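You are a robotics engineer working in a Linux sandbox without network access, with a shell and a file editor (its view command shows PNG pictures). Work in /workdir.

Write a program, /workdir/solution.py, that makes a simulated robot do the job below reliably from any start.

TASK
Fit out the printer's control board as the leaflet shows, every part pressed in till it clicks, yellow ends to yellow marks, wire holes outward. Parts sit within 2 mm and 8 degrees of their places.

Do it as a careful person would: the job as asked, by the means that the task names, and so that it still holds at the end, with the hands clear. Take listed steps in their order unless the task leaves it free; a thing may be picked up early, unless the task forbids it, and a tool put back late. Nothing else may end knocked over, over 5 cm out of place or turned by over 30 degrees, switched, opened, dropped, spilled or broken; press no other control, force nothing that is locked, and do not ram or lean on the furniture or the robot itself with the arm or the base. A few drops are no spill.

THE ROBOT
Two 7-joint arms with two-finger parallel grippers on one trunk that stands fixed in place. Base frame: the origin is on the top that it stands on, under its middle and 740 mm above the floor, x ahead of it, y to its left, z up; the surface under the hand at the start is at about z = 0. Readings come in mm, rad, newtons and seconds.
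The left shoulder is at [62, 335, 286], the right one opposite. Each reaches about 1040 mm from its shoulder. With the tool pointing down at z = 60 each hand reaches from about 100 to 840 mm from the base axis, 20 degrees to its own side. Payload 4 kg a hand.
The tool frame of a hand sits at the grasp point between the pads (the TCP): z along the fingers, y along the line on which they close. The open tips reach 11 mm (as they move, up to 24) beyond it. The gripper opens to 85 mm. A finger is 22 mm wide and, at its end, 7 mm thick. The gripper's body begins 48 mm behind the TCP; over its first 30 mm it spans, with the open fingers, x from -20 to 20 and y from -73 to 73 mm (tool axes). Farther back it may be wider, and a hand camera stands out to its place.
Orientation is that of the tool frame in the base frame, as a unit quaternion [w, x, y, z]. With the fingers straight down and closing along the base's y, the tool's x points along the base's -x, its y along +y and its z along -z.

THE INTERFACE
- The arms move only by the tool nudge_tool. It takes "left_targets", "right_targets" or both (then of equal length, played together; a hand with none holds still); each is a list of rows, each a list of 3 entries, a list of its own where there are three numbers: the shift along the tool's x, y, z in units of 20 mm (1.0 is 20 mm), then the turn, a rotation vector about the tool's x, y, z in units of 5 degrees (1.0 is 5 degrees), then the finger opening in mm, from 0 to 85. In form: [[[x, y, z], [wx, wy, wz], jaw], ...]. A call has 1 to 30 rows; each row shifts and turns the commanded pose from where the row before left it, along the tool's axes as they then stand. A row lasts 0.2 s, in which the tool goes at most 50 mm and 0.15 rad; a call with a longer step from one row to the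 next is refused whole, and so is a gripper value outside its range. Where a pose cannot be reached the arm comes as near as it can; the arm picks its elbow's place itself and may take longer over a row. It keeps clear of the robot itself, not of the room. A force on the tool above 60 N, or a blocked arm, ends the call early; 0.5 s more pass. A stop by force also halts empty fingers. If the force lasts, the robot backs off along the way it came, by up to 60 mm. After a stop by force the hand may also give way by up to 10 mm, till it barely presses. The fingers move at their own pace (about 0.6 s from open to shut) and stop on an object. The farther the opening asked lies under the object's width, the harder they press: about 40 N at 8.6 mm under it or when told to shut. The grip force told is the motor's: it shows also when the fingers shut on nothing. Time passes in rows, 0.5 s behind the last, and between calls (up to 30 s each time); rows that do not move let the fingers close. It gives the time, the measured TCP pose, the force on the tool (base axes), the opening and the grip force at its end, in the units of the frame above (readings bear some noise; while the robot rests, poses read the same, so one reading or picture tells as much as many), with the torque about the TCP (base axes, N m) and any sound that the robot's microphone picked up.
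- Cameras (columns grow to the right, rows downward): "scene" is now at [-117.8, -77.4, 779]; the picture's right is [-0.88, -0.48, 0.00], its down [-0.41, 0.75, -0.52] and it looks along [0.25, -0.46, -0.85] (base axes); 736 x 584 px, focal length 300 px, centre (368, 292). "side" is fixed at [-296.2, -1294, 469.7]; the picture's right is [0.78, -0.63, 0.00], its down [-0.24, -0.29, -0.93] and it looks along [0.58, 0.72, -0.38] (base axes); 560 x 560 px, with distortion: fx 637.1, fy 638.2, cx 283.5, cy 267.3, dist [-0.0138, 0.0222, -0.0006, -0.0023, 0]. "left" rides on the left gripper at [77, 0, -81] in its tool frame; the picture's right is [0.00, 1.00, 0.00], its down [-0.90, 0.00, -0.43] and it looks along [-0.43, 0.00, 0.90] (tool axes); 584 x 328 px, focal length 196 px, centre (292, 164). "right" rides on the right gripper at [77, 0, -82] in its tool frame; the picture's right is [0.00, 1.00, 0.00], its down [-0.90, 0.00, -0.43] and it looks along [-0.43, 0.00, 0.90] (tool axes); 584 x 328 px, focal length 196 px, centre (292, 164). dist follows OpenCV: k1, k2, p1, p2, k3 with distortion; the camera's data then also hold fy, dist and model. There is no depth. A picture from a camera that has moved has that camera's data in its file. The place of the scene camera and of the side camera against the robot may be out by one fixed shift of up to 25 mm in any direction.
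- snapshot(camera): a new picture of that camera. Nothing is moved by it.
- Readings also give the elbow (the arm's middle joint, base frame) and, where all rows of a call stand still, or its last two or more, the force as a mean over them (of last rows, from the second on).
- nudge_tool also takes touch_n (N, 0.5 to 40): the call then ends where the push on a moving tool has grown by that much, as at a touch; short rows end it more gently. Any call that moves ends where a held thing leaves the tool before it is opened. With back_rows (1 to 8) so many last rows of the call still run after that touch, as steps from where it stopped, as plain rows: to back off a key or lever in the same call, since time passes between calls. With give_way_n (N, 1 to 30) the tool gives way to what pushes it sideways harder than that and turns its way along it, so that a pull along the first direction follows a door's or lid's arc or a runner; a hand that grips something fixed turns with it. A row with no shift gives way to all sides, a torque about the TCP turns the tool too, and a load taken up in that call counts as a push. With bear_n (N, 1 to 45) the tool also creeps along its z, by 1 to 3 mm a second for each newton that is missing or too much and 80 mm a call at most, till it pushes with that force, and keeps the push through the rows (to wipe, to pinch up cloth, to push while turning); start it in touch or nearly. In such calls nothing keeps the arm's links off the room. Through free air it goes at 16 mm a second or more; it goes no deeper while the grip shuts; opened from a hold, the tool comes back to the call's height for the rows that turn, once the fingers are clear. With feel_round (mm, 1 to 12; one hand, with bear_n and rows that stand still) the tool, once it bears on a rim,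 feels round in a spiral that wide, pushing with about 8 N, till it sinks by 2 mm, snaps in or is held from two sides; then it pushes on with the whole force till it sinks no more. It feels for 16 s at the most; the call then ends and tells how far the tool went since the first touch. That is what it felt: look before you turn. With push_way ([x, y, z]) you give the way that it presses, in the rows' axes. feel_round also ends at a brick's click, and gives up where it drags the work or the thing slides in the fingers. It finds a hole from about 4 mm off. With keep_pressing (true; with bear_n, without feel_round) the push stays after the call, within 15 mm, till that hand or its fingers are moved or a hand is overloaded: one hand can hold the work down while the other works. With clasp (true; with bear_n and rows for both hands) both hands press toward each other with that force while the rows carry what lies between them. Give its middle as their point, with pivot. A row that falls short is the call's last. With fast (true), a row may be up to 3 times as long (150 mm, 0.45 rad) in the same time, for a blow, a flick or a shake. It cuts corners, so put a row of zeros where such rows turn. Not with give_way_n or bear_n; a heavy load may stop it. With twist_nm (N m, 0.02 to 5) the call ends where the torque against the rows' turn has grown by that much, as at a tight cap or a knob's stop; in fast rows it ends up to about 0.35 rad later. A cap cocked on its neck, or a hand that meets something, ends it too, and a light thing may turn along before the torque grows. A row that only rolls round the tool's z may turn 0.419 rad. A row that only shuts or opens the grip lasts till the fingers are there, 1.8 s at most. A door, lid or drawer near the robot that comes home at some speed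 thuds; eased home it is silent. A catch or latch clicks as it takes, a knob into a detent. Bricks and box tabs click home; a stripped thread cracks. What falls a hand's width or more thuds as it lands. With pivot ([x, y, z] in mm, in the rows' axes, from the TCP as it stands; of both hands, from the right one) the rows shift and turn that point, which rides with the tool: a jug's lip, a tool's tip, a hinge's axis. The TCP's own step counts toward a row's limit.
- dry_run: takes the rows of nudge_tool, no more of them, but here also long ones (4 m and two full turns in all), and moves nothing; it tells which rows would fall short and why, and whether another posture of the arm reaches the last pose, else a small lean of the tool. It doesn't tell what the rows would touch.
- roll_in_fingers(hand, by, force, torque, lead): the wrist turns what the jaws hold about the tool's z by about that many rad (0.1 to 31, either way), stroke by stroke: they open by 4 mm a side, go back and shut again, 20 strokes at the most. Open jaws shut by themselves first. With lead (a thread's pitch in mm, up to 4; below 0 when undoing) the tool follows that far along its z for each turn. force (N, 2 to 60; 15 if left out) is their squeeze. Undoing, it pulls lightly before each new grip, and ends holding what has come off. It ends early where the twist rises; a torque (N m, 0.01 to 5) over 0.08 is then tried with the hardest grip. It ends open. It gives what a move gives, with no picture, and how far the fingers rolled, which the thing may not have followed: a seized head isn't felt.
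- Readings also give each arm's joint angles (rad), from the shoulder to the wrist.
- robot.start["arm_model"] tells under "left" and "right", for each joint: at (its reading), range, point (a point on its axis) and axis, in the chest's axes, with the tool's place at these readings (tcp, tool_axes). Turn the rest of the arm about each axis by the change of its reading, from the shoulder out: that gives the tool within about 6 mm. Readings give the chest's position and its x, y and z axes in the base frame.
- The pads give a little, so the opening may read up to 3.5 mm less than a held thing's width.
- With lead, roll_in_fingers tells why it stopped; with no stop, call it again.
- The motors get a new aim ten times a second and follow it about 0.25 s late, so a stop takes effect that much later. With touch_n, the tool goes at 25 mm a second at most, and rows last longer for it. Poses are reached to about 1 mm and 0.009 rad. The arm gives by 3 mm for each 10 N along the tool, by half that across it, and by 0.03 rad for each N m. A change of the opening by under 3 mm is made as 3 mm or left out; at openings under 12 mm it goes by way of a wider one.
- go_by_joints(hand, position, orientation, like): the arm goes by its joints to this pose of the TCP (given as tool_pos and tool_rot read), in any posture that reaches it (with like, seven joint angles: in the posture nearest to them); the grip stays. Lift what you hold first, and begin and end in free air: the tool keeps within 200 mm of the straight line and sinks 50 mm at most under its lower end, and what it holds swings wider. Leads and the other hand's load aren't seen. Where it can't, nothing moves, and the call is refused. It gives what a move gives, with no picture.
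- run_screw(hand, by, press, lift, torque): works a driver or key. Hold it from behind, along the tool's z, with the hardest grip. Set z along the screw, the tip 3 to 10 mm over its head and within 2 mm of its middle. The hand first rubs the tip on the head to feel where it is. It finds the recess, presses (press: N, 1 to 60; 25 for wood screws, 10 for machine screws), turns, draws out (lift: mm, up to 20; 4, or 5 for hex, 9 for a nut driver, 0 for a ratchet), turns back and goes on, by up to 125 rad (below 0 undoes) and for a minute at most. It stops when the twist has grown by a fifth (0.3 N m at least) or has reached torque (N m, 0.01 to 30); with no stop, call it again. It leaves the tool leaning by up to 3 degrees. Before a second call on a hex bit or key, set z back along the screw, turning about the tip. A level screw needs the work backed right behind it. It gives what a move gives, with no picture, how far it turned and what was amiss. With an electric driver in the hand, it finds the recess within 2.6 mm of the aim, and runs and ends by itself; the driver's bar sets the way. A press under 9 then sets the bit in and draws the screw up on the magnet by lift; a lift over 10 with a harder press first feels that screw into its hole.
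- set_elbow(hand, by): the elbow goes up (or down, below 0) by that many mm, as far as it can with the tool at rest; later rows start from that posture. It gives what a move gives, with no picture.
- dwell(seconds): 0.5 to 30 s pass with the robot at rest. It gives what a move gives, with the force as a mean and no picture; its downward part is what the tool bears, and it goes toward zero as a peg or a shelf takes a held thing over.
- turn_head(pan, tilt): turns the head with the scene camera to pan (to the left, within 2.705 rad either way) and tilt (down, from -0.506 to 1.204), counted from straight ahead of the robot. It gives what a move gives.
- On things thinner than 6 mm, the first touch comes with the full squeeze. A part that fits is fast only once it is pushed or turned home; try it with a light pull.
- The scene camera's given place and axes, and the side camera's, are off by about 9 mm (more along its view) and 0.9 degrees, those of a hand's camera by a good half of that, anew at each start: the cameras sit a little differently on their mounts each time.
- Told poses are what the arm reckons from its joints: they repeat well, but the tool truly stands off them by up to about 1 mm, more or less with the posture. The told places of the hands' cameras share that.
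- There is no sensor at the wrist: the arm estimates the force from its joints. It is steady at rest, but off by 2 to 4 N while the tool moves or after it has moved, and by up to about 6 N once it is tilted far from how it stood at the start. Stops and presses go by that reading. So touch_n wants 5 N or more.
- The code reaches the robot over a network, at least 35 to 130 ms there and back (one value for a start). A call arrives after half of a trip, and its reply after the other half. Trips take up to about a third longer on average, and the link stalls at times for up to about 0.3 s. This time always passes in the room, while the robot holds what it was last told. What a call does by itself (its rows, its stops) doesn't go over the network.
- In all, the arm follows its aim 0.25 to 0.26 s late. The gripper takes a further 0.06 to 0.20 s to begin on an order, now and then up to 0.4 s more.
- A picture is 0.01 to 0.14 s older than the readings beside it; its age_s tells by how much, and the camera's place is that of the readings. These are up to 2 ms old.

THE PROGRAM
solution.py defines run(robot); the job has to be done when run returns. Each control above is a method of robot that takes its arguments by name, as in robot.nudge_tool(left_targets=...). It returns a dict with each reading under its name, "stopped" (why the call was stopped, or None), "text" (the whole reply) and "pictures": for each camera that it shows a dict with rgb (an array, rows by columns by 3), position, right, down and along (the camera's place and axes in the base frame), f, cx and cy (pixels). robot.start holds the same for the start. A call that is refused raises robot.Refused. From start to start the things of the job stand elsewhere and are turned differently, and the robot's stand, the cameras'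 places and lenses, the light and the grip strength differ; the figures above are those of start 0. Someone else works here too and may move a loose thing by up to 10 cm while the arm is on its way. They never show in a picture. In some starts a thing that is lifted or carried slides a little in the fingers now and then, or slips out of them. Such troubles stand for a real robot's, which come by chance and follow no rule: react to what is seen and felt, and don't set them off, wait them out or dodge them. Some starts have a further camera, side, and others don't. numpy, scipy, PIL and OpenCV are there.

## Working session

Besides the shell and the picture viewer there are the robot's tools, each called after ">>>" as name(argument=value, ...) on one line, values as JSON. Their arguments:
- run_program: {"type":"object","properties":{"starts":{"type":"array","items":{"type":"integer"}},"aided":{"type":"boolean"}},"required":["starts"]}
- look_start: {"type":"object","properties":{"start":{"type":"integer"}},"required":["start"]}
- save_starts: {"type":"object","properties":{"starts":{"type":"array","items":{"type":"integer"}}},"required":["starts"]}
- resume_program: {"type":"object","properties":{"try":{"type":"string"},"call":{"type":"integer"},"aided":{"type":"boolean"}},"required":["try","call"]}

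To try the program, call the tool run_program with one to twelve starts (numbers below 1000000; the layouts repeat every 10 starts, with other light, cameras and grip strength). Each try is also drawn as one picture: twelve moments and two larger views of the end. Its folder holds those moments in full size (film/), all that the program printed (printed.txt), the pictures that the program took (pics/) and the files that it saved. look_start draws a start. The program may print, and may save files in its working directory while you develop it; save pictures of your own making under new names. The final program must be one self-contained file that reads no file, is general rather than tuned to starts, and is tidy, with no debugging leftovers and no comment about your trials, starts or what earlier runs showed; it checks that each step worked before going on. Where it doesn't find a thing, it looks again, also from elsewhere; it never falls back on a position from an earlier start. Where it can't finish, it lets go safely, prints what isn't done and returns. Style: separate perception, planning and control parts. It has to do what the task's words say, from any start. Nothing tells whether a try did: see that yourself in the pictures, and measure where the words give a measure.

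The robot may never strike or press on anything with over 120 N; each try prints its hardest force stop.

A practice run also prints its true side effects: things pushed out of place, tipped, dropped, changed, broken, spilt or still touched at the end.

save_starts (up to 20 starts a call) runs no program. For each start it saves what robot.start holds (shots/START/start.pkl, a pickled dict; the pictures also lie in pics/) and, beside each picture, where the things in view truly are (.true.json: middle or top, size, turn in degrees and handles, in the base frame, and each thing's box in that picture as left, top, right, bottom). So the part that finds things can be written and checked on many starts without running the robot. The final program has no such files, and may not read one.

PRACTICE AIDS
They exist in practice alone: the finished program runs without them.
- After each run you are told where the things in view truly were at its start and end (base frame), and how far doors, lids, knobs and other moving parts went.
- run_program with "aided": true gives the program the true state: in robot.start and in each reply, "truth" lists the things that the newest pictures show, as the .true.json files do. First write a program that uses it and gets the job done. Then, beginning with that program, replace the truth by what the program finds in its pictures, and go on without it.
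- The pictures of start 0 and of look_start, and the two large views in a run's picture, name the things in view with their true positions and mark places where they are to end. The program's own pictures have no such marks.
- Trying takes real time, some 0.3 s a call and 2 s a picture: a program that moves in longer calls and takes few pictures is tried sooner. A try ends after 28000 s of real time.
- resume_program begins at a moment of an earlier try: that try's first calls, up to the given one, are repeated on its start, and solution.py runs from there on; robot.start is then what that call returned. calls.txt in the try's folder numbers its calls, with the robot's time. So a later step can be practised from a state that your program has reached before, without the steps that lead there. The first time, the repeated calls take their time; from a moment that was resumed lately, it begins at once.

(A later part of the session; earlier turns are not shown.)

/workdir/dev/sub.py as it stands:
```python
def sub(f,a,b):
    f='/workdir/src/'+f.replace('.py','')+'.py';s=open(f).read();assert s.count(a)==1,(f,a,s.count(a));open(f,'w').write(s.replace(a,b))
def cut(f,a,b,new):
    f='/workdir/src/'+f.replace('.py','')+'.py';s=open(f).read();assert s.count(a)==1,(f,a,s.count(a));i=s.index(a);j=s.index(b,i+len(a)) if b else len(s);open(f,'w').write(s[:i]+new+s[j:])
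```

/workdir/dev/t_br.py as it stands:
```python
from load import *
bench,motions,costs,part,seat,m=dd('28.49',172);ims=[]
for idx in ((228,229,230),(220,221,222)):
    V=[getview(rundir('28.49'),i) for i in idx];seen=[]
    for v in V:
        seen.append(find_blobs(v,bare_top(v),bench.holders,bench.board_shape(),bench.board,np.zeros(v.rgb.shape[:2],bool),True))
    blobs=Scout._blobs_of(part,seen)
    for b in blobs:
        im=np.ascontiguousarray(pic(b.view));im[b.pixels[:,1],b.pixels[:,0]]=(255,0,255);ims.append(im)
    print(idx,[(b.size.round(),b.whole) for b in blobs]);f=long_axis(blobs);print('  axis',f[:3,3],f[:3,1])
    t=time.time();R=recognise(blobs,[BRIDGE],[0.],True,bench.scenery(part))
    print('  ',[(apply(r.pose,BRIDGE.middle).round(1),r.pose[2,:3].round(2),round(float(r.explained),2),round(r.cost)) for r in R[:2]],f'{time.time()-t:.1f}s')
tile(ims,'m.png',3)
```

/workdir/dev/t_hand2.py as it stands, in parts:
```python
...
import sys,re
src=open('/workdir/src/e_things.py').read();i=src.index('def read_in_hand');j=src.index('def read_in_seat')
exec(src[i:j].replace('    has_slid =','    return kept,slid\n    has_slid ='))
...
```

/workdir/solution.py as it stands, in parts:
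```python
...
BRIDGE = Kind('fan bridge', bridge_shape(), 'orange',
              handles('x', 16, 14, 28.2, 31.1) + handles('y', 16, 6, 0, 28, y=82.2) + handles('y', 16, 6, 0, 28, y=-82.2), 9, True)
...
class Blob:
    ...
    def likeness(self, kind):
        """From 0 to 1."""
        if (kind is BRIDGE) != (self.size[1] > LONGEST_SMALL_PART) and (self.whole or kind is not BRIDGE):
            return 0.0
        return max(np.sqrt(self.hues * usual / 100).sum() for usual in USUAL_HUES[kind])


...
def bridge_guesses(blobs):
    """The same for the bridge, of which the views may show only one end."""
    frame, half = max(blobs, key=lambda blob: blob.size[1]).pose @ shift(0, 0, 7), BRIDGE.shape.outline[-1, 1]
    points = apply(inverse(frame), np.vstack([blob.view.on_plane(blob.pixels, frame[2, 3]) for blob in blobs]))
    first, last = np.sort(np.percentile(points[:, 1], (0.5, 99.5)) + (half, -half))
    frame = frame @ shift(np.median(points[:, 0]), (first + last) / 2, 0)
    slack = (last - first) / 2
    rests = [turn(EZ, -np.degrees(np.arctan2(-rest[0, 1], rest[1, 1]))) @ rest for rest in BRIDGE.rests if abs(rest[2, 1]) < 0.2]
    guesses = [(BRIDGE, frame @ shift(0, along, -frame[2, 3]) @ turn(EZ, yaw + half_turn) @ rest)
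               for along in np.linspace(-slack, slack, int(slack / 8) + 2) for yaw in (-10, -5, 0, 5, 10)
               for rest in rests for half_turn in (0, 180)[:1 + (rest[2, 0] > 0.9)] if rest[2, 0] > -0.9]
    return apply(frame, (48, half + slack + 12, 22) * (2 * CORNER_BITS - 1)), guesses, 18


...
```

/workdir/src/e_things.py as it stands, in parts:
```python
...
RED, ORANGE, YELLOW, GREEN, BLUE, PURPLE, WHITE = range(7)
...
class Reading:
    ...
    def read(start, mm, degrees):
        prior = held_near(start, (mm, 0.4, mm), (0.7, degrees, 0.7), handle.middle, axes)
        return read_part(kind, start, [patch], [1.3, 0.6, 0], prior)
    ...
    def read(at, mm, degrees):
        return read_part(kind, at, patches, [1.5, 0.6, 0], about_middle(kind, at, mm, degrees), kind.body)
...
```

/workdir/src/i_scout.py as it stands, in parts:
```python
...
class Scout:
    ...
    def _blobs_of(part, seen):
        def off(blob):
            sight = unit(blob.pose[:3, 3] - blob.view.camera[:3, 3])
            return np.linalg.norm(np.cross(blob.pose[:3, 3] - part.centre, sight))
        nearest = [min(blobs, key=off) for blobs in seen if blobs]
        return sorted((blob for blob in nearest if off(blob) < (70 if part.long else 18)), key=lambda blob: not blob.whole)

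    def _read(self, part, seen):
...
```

```bash
cd /workdir && cat > /tmp/e.py <<'EOF'
exec(open('/workdir/dev/sub.py').read())
sub('i_scout','''        nearest = [min(blobs, key=off) for blobs in seen if blobs]
        return sorted((blob for blob in nearest if off(blob) < (70 if part.long else 18)), key=lambda blob: not blob.whole)
''','''        near = [[blob for blob in blobs if off(blob) < (70 if part.long else 18)] for blobs in seen]
        rank = (lambda blob: -len(blob.pixels) * blob.hues[ORANGE]) if part.long else off
        return sorted((min(blobs, key=rank) for blobs in near if blobs), key=lambda blob: not blob.whole)
''')
EOF
python3 /tmp/e.py && ./build.sh dev && dev/py dev/t_br.py; cat dev/t_insp.py; cat build.sh
```

```text
3454 solution.py
(228, 229, 230) [(array([ 62., 155.]), True), (array([10., 61.]), True), (array([ 50., 181.]), False)]
  axis [ 354.24 -155.41   43.22] [-0.96 -0.21  0.18]
   [(array([ 333. , -169.8,   37.8]), array([-0.62,  0.17,  0.76]), 0.74, 164836), (array([ 333.8, -169.2,   33.1]), array([-0.37,  0.18,  0.91]), 0.55, 175178)] 43.6s
(220, 221, 222) [(array([ 9., 18.]), True), (array([ 49., 187.]), False), (array([ 56., 227.]), False)]
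  axis [ 339.98 -166.47   37.53] [-0.97 -0.24  0.08]
   [(array([ 332.3, -169.6,   37.9]), array([-0.63,  0.17,  0.76]), 0.77, 76397), (array([ 329.6, -171.8,   26.5]), array([-0.68, -0.14, -0.71]), 0.13, 112089)] 38.2s
# t_insp.py 19.22 x,y views : replays inspect offline
import sys
from t_blob import *
d=rundir(sys.argv[1]);at=np.array(eval(sys.argv[2]));V=eval(sys.argv[3]);bench,top=setup(d);S=Fake(bench,top);seen=set()
for f in sorted(glob.glob(d+'/v*.pkl'))[14:V[0]]: loose=state(bench,pickle.load(open(f,'rb'))['truth'],seen)
print([l for l in loose if np.linalg.norm(l[1][:2]-at)<130])
def gv(i):
    v=getview(d,i);v.free=clear_of_gripper(v,3);col=lambda y:[(62,y,z,47) for z in range(0,150,21)]+[(62,y,z,58) for z in (185,235,286)]
    hide_balls(v,np.vstack([col(335),col(-335),HEAD_POST]).astype(float));return v
S.note(gv(V[0]))
def near(): print('  parts',[(p.name[:8],p.centre.round(),p.size.round(),p.checked,max(p.likeness,key=p.likeness.get).name[:7]) for p in bench.loose() if np.linalg.norm(p.centre[:2]-at)<130])
S._outline_furniture=lambda:None
S._any_views=lambda *a:(gv(i) for i in V)
_r=recognise
import load
def rec(*a):
    R=_r(*a);print([(r.kind.name[:7],apply(r.pose,r.kind.middle).round(1),r.pose[2,:3].round(1),round(float(r.explained),2),round(r.cost)) for r in R]);return R
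load.__dict__['recognise']=rec
for k in range(2):
    near();c=[p for p in bench.loose() if not p.checked and np.linalg.norm(p.centre[:2]-at)<110]
    if c: p=min(c,key=lambda p:np.linalg.norm(p.centre[:2]-at));S.inspect(p);print(p in bench.parts,p.name,p.centre,p.sure)
near()
ims=[]
for i in V:
    v=gv(i);B=S.note(v);im=np.ascontiguousarray(pic(v));im[(B[0].view if B else v).free==0]//=2;im=cv2.resize(im,None,fx=1.5,fy=1.5,interpolation=cv2.INTER_CUBIC)
    for b in B: cv2.polylines(im,[(cv2.convexHull(b.pixels.astype(np.int32))*1.5).astype(np.int32)],True,(255,0,255),1)
    ims.append(im)
tile(ims,os.environ.get('OUT','m.png'),2)
#!/bin/bash
# build.sh [dev]
cd /workdir; cat src/*.py > solution.py
if [ "$1" = dev ]; then echo -e "\n\nexec(open('/workdir/dev/hook.py').read())" >> solution.py; fi
python3 -m py_compile solution.py && wc -l solution.py
```

```bash
cd /workdir && cat src/j_work* && cat src/h_control*
```

```text
# ======================================================================================
# Control: picking, laying down and pressing in
# ======================================================================================

PROBE_FORCE, FEEL_FORCE, PRESS_FORCE = 15.0, 18.0, 34.0


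class Handling:
    """Carries out one move of one part; here with a rough hold, after which the part has to be read anew."""

    def __init__(self, crew, scout, part, move):
        self.crew, self.scout, self.bench = crew, scout, crew.bench
        self.part, self.move, self.kind, self.handle = part, move, part.kind, move.grasp.handle
        self.arm = crew.arms[move.hand]
        self.picked_at = None

    def carry_out(self):
        try:
            self._reach()
            self._take()
            self._bring()
        except MISHAPS:
            if self.arm.load is not None:
                self._put_back()
            if self.part not in self.bench.parts:
                self.scout.lost_at += [self.picked_at[:3, 3], self.arm.tool[:3, 3]]
            raise

    def _go(self, tool):
        self.crew.go(self.arm.hand, tool)

    def _reach(self):
        """Brings the open fingers to just before the part."""
        if not self.scout.calibrate(self.arm.hand):
            raise Trouble(f'the {self.arm.hand} camera could not be brought over the board')
        self.crew.park(other_hand(self.arm.hand))
        self.arm.open_to(self.handle.width + 2 * self.move.opening)
        self._go(hover_over(self.part.pose @ self.move.grasp.tool))

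    def _get_round(self):
        tool = self.part.pose @ self.move.grasp.tool
        steps = ((3, 26), (2, 20), (1, 14), (0.5, 9), (0, 5), (0, 2), (0, 0))
        left = self.arm.feel_along([shift(0, 0, up) @ tool @ shift(0, 0, -back) for up, back in steps], 11)
        if left > 3.5 and not self.arm.readings['stopped']:
            left = self.arm.feel_along(straight(self.arm.tool, tool, 2), 11)
        if left > 3.5:
            self._let_go_where_it_lies('the fingers did not get round')

    def _take(self):
        self._get_round()
        self.arm.grip(0)
        if self.arm.gap < 3:
            self._let_go_where_it_lies('the fingers closed beside')
        self._lift(np.array([(*apply(inverse(self.arm.tool), self.part.centre), 18)]))

    def _lift(self, load):
        self.picked_at, holder = self.arm.tool, self.bench.holder_round(self.part)
        if holder is not None:
            self._pull_out(holder)
        self.bench.parts.remove(self.part)
        self.arm.load = load
        for way in way_up(self.part, replace(self.bench, holders=[]).clutter()):
            self.arm.line(shift(way) @ self.arm.tool, 10)

    def _pull_out(self, holder):
        """Draws the part's pins out of a holder, which is light and would come along if it were not held."""
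        toward_middle = -np.sign(apply(inverse(holder), self.part.centre)[0]) * holder[:3, 0]
        loose = False
        with contextlib.suppress(NoWay), self.crew.holding_down(other_hand(self.arm.hand), holder, self.part.centre):
            loose = self.arm.work_loose(toward_middle)
        if not loose:
            self._let_go_where_it_lies('the holder did not give up')

    def _let_go_where_it_lies(self, why):
        self.arm.open_to(max(self.arm.gap, self.handle.width + 2 * self.move.opening))
        self.arm.draw_back(hover_over(self.arm.tool))
        trouble = Trouble(f'{why} the {self.part.name}')
        self.part.forget()
        raise trouble

    def _bring(self):
        self._lay_down(self.move.end @ inverse(self.move.start) @ self.picked_at, 0.0)

    def _lay_down(self, tool, floor):
        """Lowers the hand to about this pose, till the part rests at the floor's height, and lets go."""
        self._go(shift(0, 0, 25) @ tool)
        self._lower(tool)
        self.part.pose = tool @ inverse(self.picked_at) @ self.part.pose
        self.bench.parts.append(self.part)
        self._release(self.move.opening)
        self.part.forget()

    def _lower(self, tool):
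        self.arm.feel_along([shift(0, 0, z) @ tool for z in (17, 13, 10, 7, 4.5, 2.5, 1, 0, -0.5)], 10)

    def _put_back(self):
        """Lays the part down where it was taken, or failing that right under the hand."""
        with contextlib.suppress(Trouble):
            self._lay_down(self.picked_at, self.part.hull[:, 2].min())
        with contextlib.suppress(Trouble):
            if self.arm.load is not None:
                self.arm.let_go()
        self.part.forget()

    def _release(self, opening, about=None):
        """Opens the fingers and draws them back; if a pose is given, from evenly round a part that stands there."""
        arm = self.arm
        arm.open_to(max(12.0, self.handle.width + 2 * opening))
        aside = 0 if about is None else apply(inverse(arm.tool) @ about, self.handle.middle)[1]
        if abs(aside) > 0.8:
            arm.line(arm.tool @ shift(0, np.clip(aside, -2.5, 2.5), 0))
        arm.draw_back(hover_over(arm.tool))


class FineHandling(Handling):
    """A move by one of the part's handles, in which its pose is kept track of: to a new rest, or into its seat."""

    held = first_sound = None

    def _look(self):
        return self.crew.look(self.arm.hand)

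    def _tool_for(self, at, height=0.0):
        """The tool pose that has the held part so high over a pose."""
        return shift(0, 0, height) @ at @ inverse(self.held)

    def _confirm(self, least):
        """Refines the lying part's pose from a new view."""
        reading = confirm(self.kind, self.part.pose, self._look(), self.bench.scenery(self.part))
        if reading.explained < least or not same_pose(self.kind, reading.pose, self.part.pose, 4, 10):
            return False
        self.part.pose = reading.pose
        return True

    def _take(self):
        arm, part = self.arm, self.part
        if not self._confirm(0.2):
            part.forget()
            raise Trouble(f'the {self.kind.name} no longer lies as it was seen')
        self._get_round()
        self._confirm(0.2)
        tool = part.pose @ self.move.grasp.tool
        if apart(arm.tool, tool)[0] > 0.7 and not arm.readings['stopped']:
            arm.line(tool, 2, touch_n=10)
        if self.bench.holder_round(part) is not None:
            arm.line(shift(0, 0, -4) @ tool, 0.7, touch_n=7)
            arm.line(shift(0, 0, 0.5) @ arm.tool)
        self.held = self._squared(inverse(arm.tool) @ part.pose)
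        arm.grip(self.handle.width)
        if not -3.6 < arm.gap - self.handle.width < 1.8:
            self._let_go_where_it_lies('the fingers did not close rightly on')
        self._lift(placed(self.kind.balls(), self.held))

    def _squared(self, held):
        """The part's pose in the tool once the pads have closed on its handle."""
        middle, axis = apply(held, self.handle.middle), held[:3, self.handle.axis]
        square = pose(Rotation.align_vectors([np.sign(axis[1]) * EY], [axis])[0].as_matrix())
        return shift(middle * (1, 0, 1)) @ square @ shift(-middle) @ held

    def _read_hold(self):
        """Looks how the part sits in the fingers; tells whether it was seen there."""
        reading = read_in_hand(self.kind, self.handle, self.held, self._look())
        if reading.explained > GOOD_READING:
            self.held, self.arm.load = reading.pose, placed(self.kind.balls(), reading.pose)
        return reading.explained > GOOD_READING

    def _bring(self):
        if self.move.seat:
            self._insert()
        else:
            self._lay_down(self._tool_for(self.move.end), 0.0)

    def _lay_down(self, tool, floor):
        self._go(shift(0, 0, 25) @ tool)
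        if not self.kind.pale:
            self._read_hold()
        self._lower(shift(0, 0, max(floor - apply(tool @ self.held, self.kind.hull)[:, 2].min(), -0.8)) @ tool)
        flat = resting(self.kind, self.arm.tool @ self.held, [0.0], 15)
        self.part.pose = self.arm.tool @ self.held if flat is None else flat
        self.bench.parts.append(self.part)
        self._release(self.move.opening)
        if flat is None or not self.part.sure or not self._confirm(GOOD_READING):
            self.part.forget()

    def _insert(self):
        arm = self.arm
        self._check_hold()
        self.first_sound = len(arm.sounds)
        goal = self._aim()
        free = arm.force
        self._press_home(goal, min(len(self.part.failures), 2))
        if not self._clicked():
            arm.ease(free)
        if not self._clicked():
            arm.draw_back(shift(0, 0, 32) @ arm.tool)
            raise Trouble(f'the {self.kind.name} did not click in')
        clutter, arm.load = self.bench.clutter(), None
        self.part.pose, self.part.seat, self.part.checked = self.move.end, self.move.seat, False
        self.bench.parts.append(self.part)
        arm.ease(free)
        self._release(release_opening(arm.tool, self.handle.width, clutter), goal)

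    def _check_hold(self):
        """Shows the held part to the camera against plain ground, and makes sure that it can still be seated so."""
        arm, middle = self.arm, apply(self.held, self.kind.middle)
        poses = (tool for ground in self.bench.backdrops(self.kind) for tool in itertools.islice(
            showing_poses(self.crew.motion(arm.hand), arm.camera.mount, self._tool_for(self.move.end, 60), middle, ground), 0, 8, 4))
        for tool in poses:
            with contextlib.suppress(NoWay):
                self._go(tool)
                if self._read_hold():
                    break
        if not has_room(self._tool_for(self.move.end), self.handle.width, self.bench.clutter(), -1.0):
            raise Trouble(f'the {self.kind.name} has slid too far in the fingers')

    def _aim(self):
        """Brings the part to just over its seat, as the camera shows the board; gives the seat's pose."""
        arm, travel, board = self.arm, self.kind.travel, self.bench.board
        in_board, goal = inverse(board) @ self.move.end, self.move.end
        self._go(self._tool_for(goal, travel + 24))
        for heights in ((19, 14, 10, 7), (5,)):
            view = self._look()
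            view = without(view, Solids.of(self.kind.shape, view.tool @ self.held).corners(), 4)
            goal = locate_board(self.bench.board_shape(), board, view, np.array(self.move.seat.place)) @ in_board
            arm.feel_along([self._tool_for(goal, travel + z) for z in heights], 11)
        for z in (3.2, 1.5):
            if not arm.readings['stopped']:
                arm.line(self._tool_for(goal, travel + z), touch_n=11)
        return goal

    def _offset(self, goal):
        """How far the part is beside its seat, and how far its pins are in."""
        x, y, z = (inverse(goal) @ self.arm.tool @ self.held)[:3, 3]
        return np.hypot(x, y), self.kind.travel - z

    def _clicked(self):
        sounds = ''.join(self.arm.sounds[self.first_sound:])
        return sounds.rfind('snap') > sounds.rfind('pop')

    def _press_home(self, goal, attempt):
        """Presses lightly, feels for the holes if the pins stand on the rim, and presses hard only once they are in."""
        arm, travel = self.arm, self.kind.travel
        if self._clicked() or self._offset(goal)[1] < -3.5:
            return
        arm.press(PROBE_FORCE, 4)
        aside, depth = self._offset(goal)
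        if not self._clicked() and aside < 3 and -2.5 < depth < 1.7:
            arm.press(FEEL_FORCE, 3, feel_round=2 + 0.5 * attempt)
        for force in (PRESS_FORCE, PRESS_FORCE + 3 * attempt):
            aside, depth = self._offset(goal)
            pins_in = aside < (3.2 if depth > 4 else 1.9 + 0.5 * attempt) and 1.3 - 0.4 * attempt < depth < travel + 4
            if pins_in and not self._clicked():
                arm.press(force, max(travel - depth, 1))


# ======================================================================================
# The job
# ======================================================================================

class Job:
    """Fills the board's seats in the leaflet's order."""

    PATIENCE = 24

    def __init__(self, robot):
        self.bench = Bench(stepped_block(OPEN_ZONE[1] + 5, -2000, 2000))
        self.crew = Crew(robot, self.bench)
        self.scout = Scout(self.crew, self.bench, robot.start['pictures']['scene'])
        self.spent = dict.fromkeys(leaflet_seats(), 0)

    def work(self):
        self.scout.survey()
        shoulder = self.crew.arms[self.scout.main].chain.shoulder
        order = sorted(self.spent, key=lambda seat: (seat.step, abs(apply(self.bench.board, seat.place)[1] - shoulder[1])))
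        self.spent = dict.fromkeys(order, 0)
        while seat := self._next_seat():
            self.spent[seat] += 1
            try:
                self._next_move(seat)
            except MISHAPS as trouble:
                print(f'{seat.label}: {trouble}')
                self.crew.parked.clear()
                self.spent[seat] += self.PATIENCE // 2 if isinstance(trouble, NotFound) else 2

    def _next_seat(self):
        """The first open seat, once the finished steps have been looked over; all of them if a part was heard to pop out."""
        popped, self.crew.sounds[:] = 'pop' in ''.join(self.crew.sounds), []
        for part in self.bench.seated():
            part.checked &= not popped
        while True:
            seat = next((seat for seat, spent in self.spent.items() if spent < self.PATIENCE and not self.bench.is_filled(seat)), None)
            due = [part for part in self.bench.seated() if not part.checked and (popped or not seat or part.seat.step != seat.step)]
            if not due:
                return seat
            self.scout.check_seats([part for part in due if part.seat.step == due[0].seat.step])

    def _planner(self, planner, part, *more):
        motions = {hand: self.crew.motion(hand, True) for hand in HANDS}
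        costs = {hand: np.inf if hand in self.scout.blind else 1.2 * (hand != self.scout.main) + (not arm.camera.calibrated)
                 for hand, arm in self.crew.arms.items()}
        return planner(self.bench, motions, costs, part, *more)

    def _next_move(self, seat):
        part, goal = self.scout.find(seat.kind), self.bench.board @ seat.pose
        if part.kind and same_pose(seat.kind, part.pose, goal, 1.2, 5):
            part.pose, part.seat, part.checked = goal, seat, False
            return
        part, move = self._choose_move(part, seat)
        try:
            (Handling if move.rough else FineHandling)(self.crew, self.scout, part, move).carry_out()
        except MISHAPS:
            part.failures.append(move)
            raise

    def _choose_move(self, part, seat):
        """The part's next move; if it offers no hold, that of a neighbour that may be in its way."""
        def gap(other):
            return other.solids().clearance(np.r_[part.centre, 0], 999)[()]
        neighbours = sorted((other for other in self.bench.loose() if other is not part and gap(other) < 110), key=gap)
        move = self._own_move(part, seat, False)
        for other in neighbours[:3]:
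            if not move and not other.checked and other in self.bench.parts:
                self.scout.inspect(other)
        move = move or part in self.bench.parts and self._own_move(part, seat, True)
        if move:
            return part, move
        for other in neighbours:
            if other.kind and other.checked and other in self.bench.parts:
                move = self._planner(MovePlanner, other, next(own for own in self.spent if own.kind is other.kind)).move_aside()
                if move:
                    return other, move
        part.forget()
        part.failures.append(None)
        raise Trouble(f'no grasp was found for the {seat.kind.name}')

    def _own_move(self, part, seat, or_rough):
        """A move by a handle; a rough one first where the part is hard to read or to take where it lies."""
        def fine():
            return self._planner(MovePlanner, part, seat).next_move() if part.kind is seat.kind else None

        def rough():
            return None if part.long else self._planner(ShiftPlanner, part).next_move()
        failed_here = sum(move is not None and apart(move.start, part.pose)[0] < 20 for move in part.failures)
        cramped = self.bench.clutter(part).clearance(np.r_[part.centre, 0])[()] < 25
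        if not part.kind or failed_here % 3 == 2 or (cramped and not part.sure and not failed_here):
            return rough() or fine()
        return fine() or (rough() if or_rough else None)

    def finish(self):
        """Takes both hands clear and tells what is left undone."""
        self.crew.parked.clear()
        for hand, arm in self.crew.arms.items():
            with contextlib.suppress(*MISHAPS):
                if arm.load is not None:
                    arm.let_go()
                self.crew.park(hand)
        undone = [f'{seat.label} ({seat.kind.name})' for seat in self.spent if not self.bench.is_filled(seat)]
        print('Not fitted: ' + ', '.join(undone) if undone else 'All parts are fitted.')


def run(robot):
    job = Job(robot)
    try:
        job.work()
    except MISHAPS as trouble:
        print(f'Stopped: {trouble}')
    finally:
        job.finish()


# ======================================================================================
# Control: moving an arm
# ======================================================================================

class Trouble(Exception):
    """A step did not go as planned."""


class NoWay(Trouble):
    """An arm did not get to a pose."""


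class NotFound(Trouble):
    """A part was looked for in vain."""


class Slipped(Trouble):
    """A held part left the fingers, or toppled between them."""


MISHAPS = (Trouble, ValueError, cv2.error)
STEADYING_FORCE = 45.0


class Arm:
    """One arm: its readings, its camera and its plain moves.

    Rows count from the commanded pose, round which the measured one scatters; `aim` is the estimate of it.
    """

    def __init__(self, robot, readings, sounds, hand):
        self.robot, self.readings, self.sounds, self.hand = robot, readings, sounds, hand
        self.chain = Chain(robot.start['arm_model'][hand], np.array(readings['chest position']))
        self.aim, self.jaw = self.tool, min(85.0, self.gap)
        self.load = self.held_gap = None
        self.camera = HandCamera(hand)

    def _reading(self, name):
        return np.array(self.readings[f'{self.hand}_{name}'], float)

    @property
    def tool(self):
        w, x, y, z = self._reading('tool_rot')
        return pose(Rotation.from_quat([x, y, z, w]).as_matrix(), self._reading('tool_pos'))

    @property
    def joints(self):
        return self._reading('joint angles')

    @property
    def gap(self):
        return float(self._reading('finger_gap'))

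    @property
    def force(self):
        return self._reading('wrist_force')

    def balls(self):
        """The whole arm as balls."""
        hand = hand_balls(self.gap)
        links = self.chain.link_balls(self.chain.forward(self.joints)[0])[0]
        return np.vstack([self.chain.column, links, placed(hand[hand[:, 3] > 7], self.tool)])

    def _call(self, control, **arguments):
        try:
            reply = getattr(self.robot, control)(**arguments)
        except self.robot.Refused as refusal:
            raise NoWay(f'{control} was refused: {refusal}') from None
        self.readings.update(reply)
        self.aim = self.tool
        self.sounds.append(str(reply.get('heard') or ''))
        if self.load is not None and self.gap < min(self.held_gap - 1.8, self.jaw + 2.5):
            load, self.load = self.load, None
            self.grip(0)
            self.load = load if self.gap > 3 else None
            raise Slipped(f'the {self.hand} hand lost ' + ('its part' if self.load is None else 'its hold'))
        return reply

    def _targets(self, steps):
        """Steps are poses, each relative to the one before."""
        return {f'{self.hand}_targets': [[(v[:3] / 20).tolist(), (np.degrees(v[3:]) / 5).tolist(), float(self.jaw)]
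                                         for v in map(untwist, steps)]}

    def can_follow(self, tools):
        try:
            return 'short' not in self.robot.dry_run(**self._targets([inverse(a) @ b for a, b in zip([self.aim, *tools], tools)]))['text']
        except self.robot.Refused:
            return False

    def run_rows(self, steps, **options):
        aim = functools.reduce(np.matmul, steps, self.aim)
        reply = self._call('nudge_tool', **self._targets(steps), **options)
        if not reply['stopped'] and 'bear_n' not in options and max(apart(aim, self.tool)) < 1.6:
            self.aim = blend(aim, self.tool, 0.4)
        return reply

    def follow(self, tools, **options):
        """Goes through the poses, one row each."""
        for i in range(0, len(tools), 30):
            part = [self.aim, *tools[i:i + 30]]
            reply = self.run_rows([inverse(a) @ b for a, b in zip(part, part[1:])], **options)
            if reply['stopped']:
                break
        return reply

    def line(self, goal, step=45.0, **options):
        return self.follow(straight(self.tool, goal, step), **options)

    def feel_along(self, tools, force):
        """Goes through the poses up to a touch, which counts once it is felt twice. Gives the way that is left."""
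        stopped = self.follow(tools, touch_n=force)['stopped']
        if stopped and apart(self.tool, tools[-1])[0] > 1.5:
            nearest = np.argmin([apart(self.tool, tool)[0] for tool in tools])
            self.line(blend(self.tool, tools[0], min(1, 2 / (apart(self.tool, tools[0])[0] + 0.1))))
            self.follow(tools[nearest:], touch_n=force)
        return apart(self.tool, tools[-1])[0]

    def swing(self, postures):
        """Goes through the postures by the joints, in steps short enough to be taken straight."""
        for goal in postures:
            for q in self.chain.split(self.joints, goal):
                reply = self._go_by_joints(q)
                if reply['stopped'] or np.abs(self.joints - q).max() > 0.45 or apart(self.tool, self.chain.forward(q)[2][0])[0] > 25:
                    raise Trouble(f'the {self.hand} arm did not get to its posture: {reply["stopped"]}')

    def _go_by_joints(self, q):
        """Where the robot refuses this, the tool is led along the same way row by row."""
        tools = self.chain.forward(np.linspace(self.joints, q, 9)[1:])[2]
        x, y, z, w = Rotation.from_matrix(tools[-1, :3, :3]).as_quat().tolist()
        try:
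            return self._call('go_by_joints', hand=self.hand, position=tools[-1, :3, 3].tolist(),
                              orientation=[w, x, y, z], like=q.tolist())
        except NoWay:
            return self.follow(through([self.tool, *tools]))

    def open_to(self, gap):
        self.jaw, self.load = float(np.clip(gap, 0, 85)), None
        for _ in range(2):
            if abs(self.gap - self.jaw) > 1.5:
                self.run_rows([np.eye(4)] * 2)

    def grip(self, width):
        self.jaw = max(0.0, width - 10.0)
        self.run_rows([np.eye(4)] * 3)
        self.held_gap = self.gap

    def press(self, force, travel, **options):
        """Pushes down over about so many mm; the push is slanted against the way that the arm gives."""
        way = -unit(travel * EZ + self.chain.give(self.joints) @ EZ * max(force - self.force[2], 0))
        return self.run_rows([np.eye(4)] * 4, bear_n=force, push_way=(way @ self.tool[:3, :3]).tolist(), **options)

    def ease(self, free):
        """Takes back the push that a press has left. `free` is the force that is read in free air."""
        for _ in range(3):
            if np.linalg.norm(self.force - free) > 6:
                self.line(shift(0.85 * self.chain.give(self.joints) @ (self.force - free)) @ self.tool, 10)

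    def work_loose(self, way):
        """Slides what the fingers hold along a level way under a light pull, then pulls harder. Tells whether it came up."""
        start, asked = self.tool[:3, 3], np.zeros(3)
        for _ in range(18):
            moved, pull = self.tool[:3, 3] - start, -self.force
            if self.gap < self.held_gap - 3:
                return False
            if moved[2] > 9 and pull[2] < 7:
                return True
            if max(pull @ way, pull[2]) > 30:
                break
            sliding = moved @ way < 13
            step = 4.5 * way * sliding + 3 * EZ * (pull[2] < 9 or not sliding)
            asked += step
            self.run_rows([shift(step @ self.tool[:3, :3]), np.eye(4), np.eye(4)])
        self.line(shift(moved * (1, 1, 0) - asked) @ self.tool, 8)
        return False

    def draw_back(self, goal):
        """Goes slowly to a pose out of touch, also where the commanded pose lay off the measured one."""
        for _ in range(3):
            if apart(self.tool, goal)[0] > 3:
                self.line(goal, 8)

    def let_go(self):
        """Lowers what the hand holds till it touches down, and leaves it there."""
        self.line(shift(0, 0, 12 - self.tool[2, 3]) @ self.tool, 6, touch_n=9)
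        self.open_to(self.gap + 2 * PICK_OPENING)
        self.draw_back(hover_over(self.tool))

    def look(self, robot_balls):
        picture = self.robot.snapshot(camera=self.hand)['pictures'][self.hand]
        return self.camera.view(picture, self.tool, self.gap, robot_balls)


def other_hand(hand):
    return HANDS[hand == HANDS[0]]


class Crew:
    """Both arms. One works while the other waits out on its own side."""

    def __init__(self, robot, bench):
        readings = dict(robot.start)
        self.bench, self.sounds = bench, []
        self.arms = {hand: Arm(robot, readings, self.sounds, hand) for hand in HANDS}
        self.parked = set()

    def motion(self, hand, foreseen=False):
        """The planner for one arm; if `foreseen`, with the other arm taken to be out of the way."""
        arm, other = self.arms[hand], self.arms[other_hand(hand)]
        balls = other.chain.column if foreseen and other.hand not in self.parked else other.balls()
        return Motion(arm.chain, self.bench.furniture, self.bench.clutter(), np.vstack([balls, HEAD_POST]), arm.gap, arm.load)

    def look(self, hand):
        return self.arms[hand].look(np.vstack([self.arms[hand].chain.column, self.arms[other_hand(hand)].balls(), HEAD_POST]))

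    def go(self, hand, goal):
        self.park(other_hand(hand))
        self.parked.discard(hand)
        if self.arms[hand].load is None or not self._carry(hand, goal):
            self._travel(hand, goal)

    def park(self, hand):
        if hand in self.parked:
            return
        arm = self.arms[hand]
        side = np.sign(arm.chain.shoulder[1])
        poses = [shift(170, side * 740, 380) @ tool_pointing(azimuth, 0) for azimuth in range(0, 360, 90)]
        motion = self.motion(hand)
        for goal in sorted(poses, key=lambda at: apart(at, arm.tool)[1] / 90 + motion.awkwardness(at))[:3]:
            with contextlib.suppress(NoWay):
                self._travel(hand, goal)
                break
        self.parked.add(hand)

    @contextlib.contextmanager
    def holding_down(self, hand, holder, point):
        """While this lasts, one hand presses a holder on the bench. The other one stays where it is."""
        arm = self.arms[hand]
        arm.open_to(0)
        self.parked.discard(hand)
        try:
            for tool in steadying_poses(self.motion(hand), holder, point)[:20:4]:
                with contextlib.suppress(NoWay):
                    self._travel(hand, shift(0, 0, 25) @ tool)
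                    break
            else:
                raise NoWay(f'the {hand} hand could not be brought over the holder')
            arm.line(shift(0, 0, 1) @ tool, 4, touch_n=10)
            arm.press(STEADYING_FORCE, 4, keep_pressing=True)
            try:
                yield
            finally:
                arm.draw_back(shift(0, 0, 25) @ tool)
        finally:
            self.park(hand)

    def _carry(self, hand, goal):
        """Takes a held part to the goal by a low way, if there is one from whose end the arm can go on down."""
        arm = self.arms[hand]
        for tools in Carriage(self.motion(hand), self.bench.board).ways(arm.tool, arm.joints, goal):
            if arm.can_follow(tools + [shift(0, 0, -30) @ goal]):
                return not arm.follow(through([arm.tool, *tools]))['stopped'] and max(apart(arm.tool, goal)) < 3
        return False

    def _travel(self, hand, goal):
        arm, trouble = self.arms[hand], None
        for _ in range(3):
            motion = self.motion(hand)
            legs = motion.plan(arm.tool, arm.joints, goal)
            if legs is None:
                if motion.way_out(arm.tool, arm.joints) or arm.tool[2, 3] > 300:
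                    break
                arm.line(shift(0, 0, 40) @ arm.tool, 8, touch_n=10)
                continue
            try:
                for how, way in legs:
                    if how == 'swing':
                        arm.swing(way)
                    elif max(apart(arm.tool, way)) > 0.5 and arm.line(way)['stopped']:
                        raise Trouble(f'the {hand} arm was stopped: {arm.readings["stopped"]}')
            except Slipped:
                raise
            except Trouble as stop:
                trouble = stop
            if max(apart(arm.tool, goal)) < 3:
                return
        raise NoWay(f'the {hand} hand found no way to {goal[:3, 3].round()}' + (f' ({trouble})' if trouble else ''))
```

```bash
cd /workdir && cat > /tmp/e.py <<'EOF'
exec(open('/workdir/dev/sub.py').read())
sub('e_things','''    """The same for the bridge, of which the views may show only one end."""
''','''    """The same for the bridge, of which the views may show only one end."""
    blobs = [blob for blob in blobs if blob.likeness(BRIDGE) > 0.4]
''')
EOF
python3 /tmp/e.py && ./build.sh dev && dev/py dev/t_br.py; ./build.sh; tail -5 solution.py; grep -n "open(\|exec(" solution.py; cat dev/hook.py | head -150
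```

```text
3455 solution.py
(228, 229, 230) [(array([ 62., 155.]), True), (array([10., 61.]), True), (array([ 50., 181.]), False)]
  axis [ 354.24 -155.41   43.22] [-0.96 -0.21  0.18]
   [(array([ 333. , -169.8,   37.9]), array([-0.62,  0.17,  0.76]), 0.74, 130546), (array([ 334.1, -169.4,   33.9]), array([-0.43,  0.17,  0.89]), 0.58, 139692)] 38.0s
(220, 221, 222) [(array([ 9., 18.]), True), (array([ 49., 187.]), False), (array([ 56., 227.]), False)]
  axis [ 339.98 -166.47   37.53] [-0.97 -0.24  0.08]
   [(array([ 332.4, -169.6,   38. ]), array([-0.63,  0.17,  0.76]), 0.77, 77316), (array([ 331.4, -169.4,   33.3]), array([-0.38,  0.17,  0.91]), 0.49, 91839)] 40.9s
3452 solution.py
        job.work()
    except MISHAPS as trouble:
        print(f'Stopped: {trouble}')
    finally:
        job.finish()
1665:    def _open(self, a, b, needs):
1683:        if self._open(start, goal, needs):
1693:                parent = next((branch for branch in nearest if self._open(branch[-1], q, needs)), None)
1703:            if self._open(route[i - 1], route[i + 1], needs):
import time,sys,traceback,builtins,resource
exec(open('/workdir/dev/store.py').read())
np.set_printoptions(precision=1,suppress=True,linewidth=200)
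_F=open('log.txt','w');_T0=time.time();_S={'v':0,'d':0,'calls':0,'truth':None,'t':0}
DEG=np.r_[1,1,1,57.3,57.3,57.3]
def L(*a): builtins.print(*a,file=_F,flush=True)
def print(*a):
    L('!!!',*a);_S['n']=_S.get('n',0)+1
    if str(a[0]).startswith(('Not fit','All parts','Stopped','real','Traceback')) or 'Error' in str(a[0]): builtins.print(*[str(x)[-400:] for x in a],flush=True)
def D(name,o):
    _S['d']+=1;n=f'd{_S["d"]:03d}_{name}';dump(n+'.pkl',o);return n
def _vn(v):
    e=_RGB.get(id(v.rgb));return e[0] if e else -1
def _who():
    f=sys._getframe(2);o=[]
    while f and len(o)<2:
        n=f.f_code.co_name
        if n not in('g','look','_look','run_rows','follow','line','_call','w','_go_by_joints','_travel','go','_go'): o.append(n)
        f=f.f_back
    return '<'.join(o)
def _truth(p):
    if not _S['truth']: return ''
    t=min(_S['truth'],key=lambda t:np.linalg.norm(np.array(t['centre'])-p));return f"TRUE {t['name']} d{np.array(t['centre'])-p} yaw{t.get('yaw')} tilt{t.get('tilt')}"
class _Robot:
    def __init__(s,r): s.r=r;s.start=r.start;s.Refused=r.Refused
    def __getattr__(s,name):
        def g(**kw):
            _S['calls']+=1
            try: r=getattr(s.r,name)(**kw)
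            except s.r.Refused as e: L('    REFUSED',name,str(e)[:200]);raise
            if name=='dry_run': 'short' in r['text'] and L('    DRY',r['text'][:110]);return r
            if name=='snapshot': _S['truth']=r.get('truth');_S['pic']=r['pictures'][kw['camera']]['rgb'];return r
            h=kw.get('hand') or ('left' if 'left_targets' in kw else 'right');rows=kw.get(h+'_targets',[]);_S['t']=r['t']
            opt={k:v for k,v in kw.items() if k in('touch_n','bear_n','feel_round')}
            odd={k:v for k,v in r.items() if k not in('pictures','text','truth','t','stopped','stops so far') and not k.startswith(('left','right','chest','head'))}
            L(f'    #{_S["calls"]} {r["t"]:.0f} {name[:2]}{len(rows) or ""} {h[0]}',np.array(r[h+'_tool_pos']),'F',np.array(r[h+'_wrist_force']),'g',r[h+'_finger_gap'],opt or '',r['stopped'] or '',odd or '',_who())
            return r
        return g
def wrap(owner,name,after):
    f=owner[name] if isinstance(owner,dict) else getattr(owner,name)
    def w(*a,**k):
        t=time.process_time();r=f(*a,**k);after(r,time.process_time()-t,*a,**k);return r
    if isinstance(owner,dict): owner[name]=w
    else: setattr(owner,name,w)
def _look(v,t,arm,balls):
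    _S['v']+=1;_RGB[id(v.rgb)]=(_S['v'],weakref.ref(v.rgb));tag=_who()
    pickle.dump({**v.__dict__,'rgb':cv2.imencode('.png',_S['pic'])[1],'grey':arm.camera.grey,'free':np.packbits(v.free>0),'truth':_S['truth'],'tag':tag},open(f'v{_S["v"]:03d}.pkl','wb'))
    L(f'   view {_S["v"]} {tag}')
wrap(Arm,'look',_look)
G=globals()
wrap(G,'calibrate',lambda r,t,*a:L('  CAL',D('cal',(a,r)),untwist(inverse(CAMERA_MOUNT)@r[0])*DEG,'board',untwist(r[1])*DEG,r[2],f'{t:.1f}s'))
def _rec(R,t,blobs,kinds,levels,leaning,scenery):
    c=apply(R[0].pose,R[0].kind.middle)
    L('  REC',D('rec',((blobs,kinds,levels,leaning,scenery),R)),[_vn(b.view) for b in blobs],'lean'*leaning,c,'up',R[0].pose[2,:3],[(r.kind.name[:8],round(float(r.explained),2),round(r.cost)) for r in R],f'{t:.1f}s',_truth(c))
wrap(G,'recognise',_rec)
def _con(r,t,kind,at,v,scenery):
    c=apply(r.pose,kind.middle);L('  CONF',D('conf',((kind,at,v,scenery),r)),_vn(v),c-apply(at,kind.middle),f'{apart(at,r.pose)[1]:.1f}deg expl {r.explained:.2f}',_truth(c))
wrap(G,'confirm',_con)
def _hand(r,t,kind,handle,held,v):
    d=np.r_[apply(r.pose,kind.middle)-apply(held,kind.middle),untwist(r.pose@inverse(held))[3:]]*DEG
    L('  HAND',D('hand',((kind,handle,held,v),r)),_vn(v),d,f'expl {r.explained:.2f} {t:.1f}s',_truth(apply(v.tool@held,kind.middle)))
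wrap(G,'read_in_hand',_hand)
def _seat(r,t,kind,goal,V,scenery):
    p,O=r;L('  SEAT',D('seat',((kind,goal,V,scenery),r)),kind.name[:8],[_vn(v) for v in V],f'expl {p.explained:.2f}',[(*np.round(apart(goal@shift(kind.middle),o.pose@shift(kind.middle)),1).tolist(),round(float(o.cost/p.cost),2)) for o in O],f'{t:.1f}s',_truth(apply(goal,kind.middle)))
wrap(G,'read_in_seat',_seat)
wrap(G,'hole_evidence',lambda r,t,k,at,v:L('   HOLES',_vn(v),round(r,2)))
wrap(G,'locate_board',lambda r,t,s,b,v,p:L('  BOARD',_vn(v),untwist(inverse(b@shift(p))@r@shift(p))*DEG,f'{t:.1f}s'))
def _mv(m,t,P):
    n=D('plan',(P.bench,P.motions,P.hand_costs,P.part,P.seat,m))
    if m is None: return L(' MOVE none',n,P.kind.name,P.part.centre,f'{t:.1f}s')
    L(' MOVE',n,P.seat.label,P.kind.name,P.part.centre,m.hand,f'h{P.kind.handles.index(m.grasp.handle)} tilt {tilt_of(m.start@m.grasp.tool):.0f}>{tilt_of(m.end@m.grasp.tool):.0f} cost {m.cost:.1f}',np.array(m.grasp.margins),'SEAT' if m.seat else m.end[:2,3],f'{t:.1f}s','pad',apply(inverse(m.grasp.tool),m.grasp.handle.middle))
wrap(MovePlanner,'next_move',_mv);wrap(MovePlanner,'move_aside',_mv)
def _plan(r,t,m,tool,q,goal):
    if r is None: L('  NOWAY',D('way',(m,tool,q,goal)),f'{t:.1f}s')
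wrap(Motion,'plan',_plan)
def _sur(r,t,s):
    L(' SURVEY',D('sur',(s.bench,s.top)),[h[:2,3] for h in s.bench.holders])
    for p in s.bench.parts: k=max(p.likeness,key=p.likeness.get);L('     ',p.centre,p.size,k.name,round(p.likeness[k],2))
wrap(Scout,'survey',_sur)
wrap(Scout,'lose',lambda r,t,s,p:L('  LOST',p.centre))
_press=Arm.press
def press(s,*a,**k):
    t0=s.tool;r=_press(s,*a,**k);L('  PRESS',s.tool[:3,3]-t0[:3,3],f'{apart(t0,s.tool)[1]:.1f}deg',r.get('heard'),r['stopped']);return r
Arm.press=press
if os.path.exists('/workdir/dev/extra.py'): exec(open('/workdir/dev/extra.py').read())
_run=run
def run(robot):
    try: _run(_Robot(robot))
    except Exception: print(traceback.format_exc()[-900:])
    print(f'real {_S.get("n",1)-1} troubles {time.time()-_T0:.0f}s cpu {time.process_time():.0f}s sim {_S["t"]:.0f}s views {_S["v"]} calls {_S["calls"]} mem {resource.getrusage(0).ru_maxrss//1024}')

_cy=Crew._carry
def _c(s,hand,goal):
    t=time.process_time();a=s.arms[hand];t0=a.tool;ok=_cy(s,hand,goal);L('    CARRY',ok,f'{apart(t0,goal)[0]:.0f}mm {apart(t0,goal)[1]:.0f}deg {time.process_time()-t:.1f}s',a.joints.round(1).tolist());return ok
Crew._carry=_c
```

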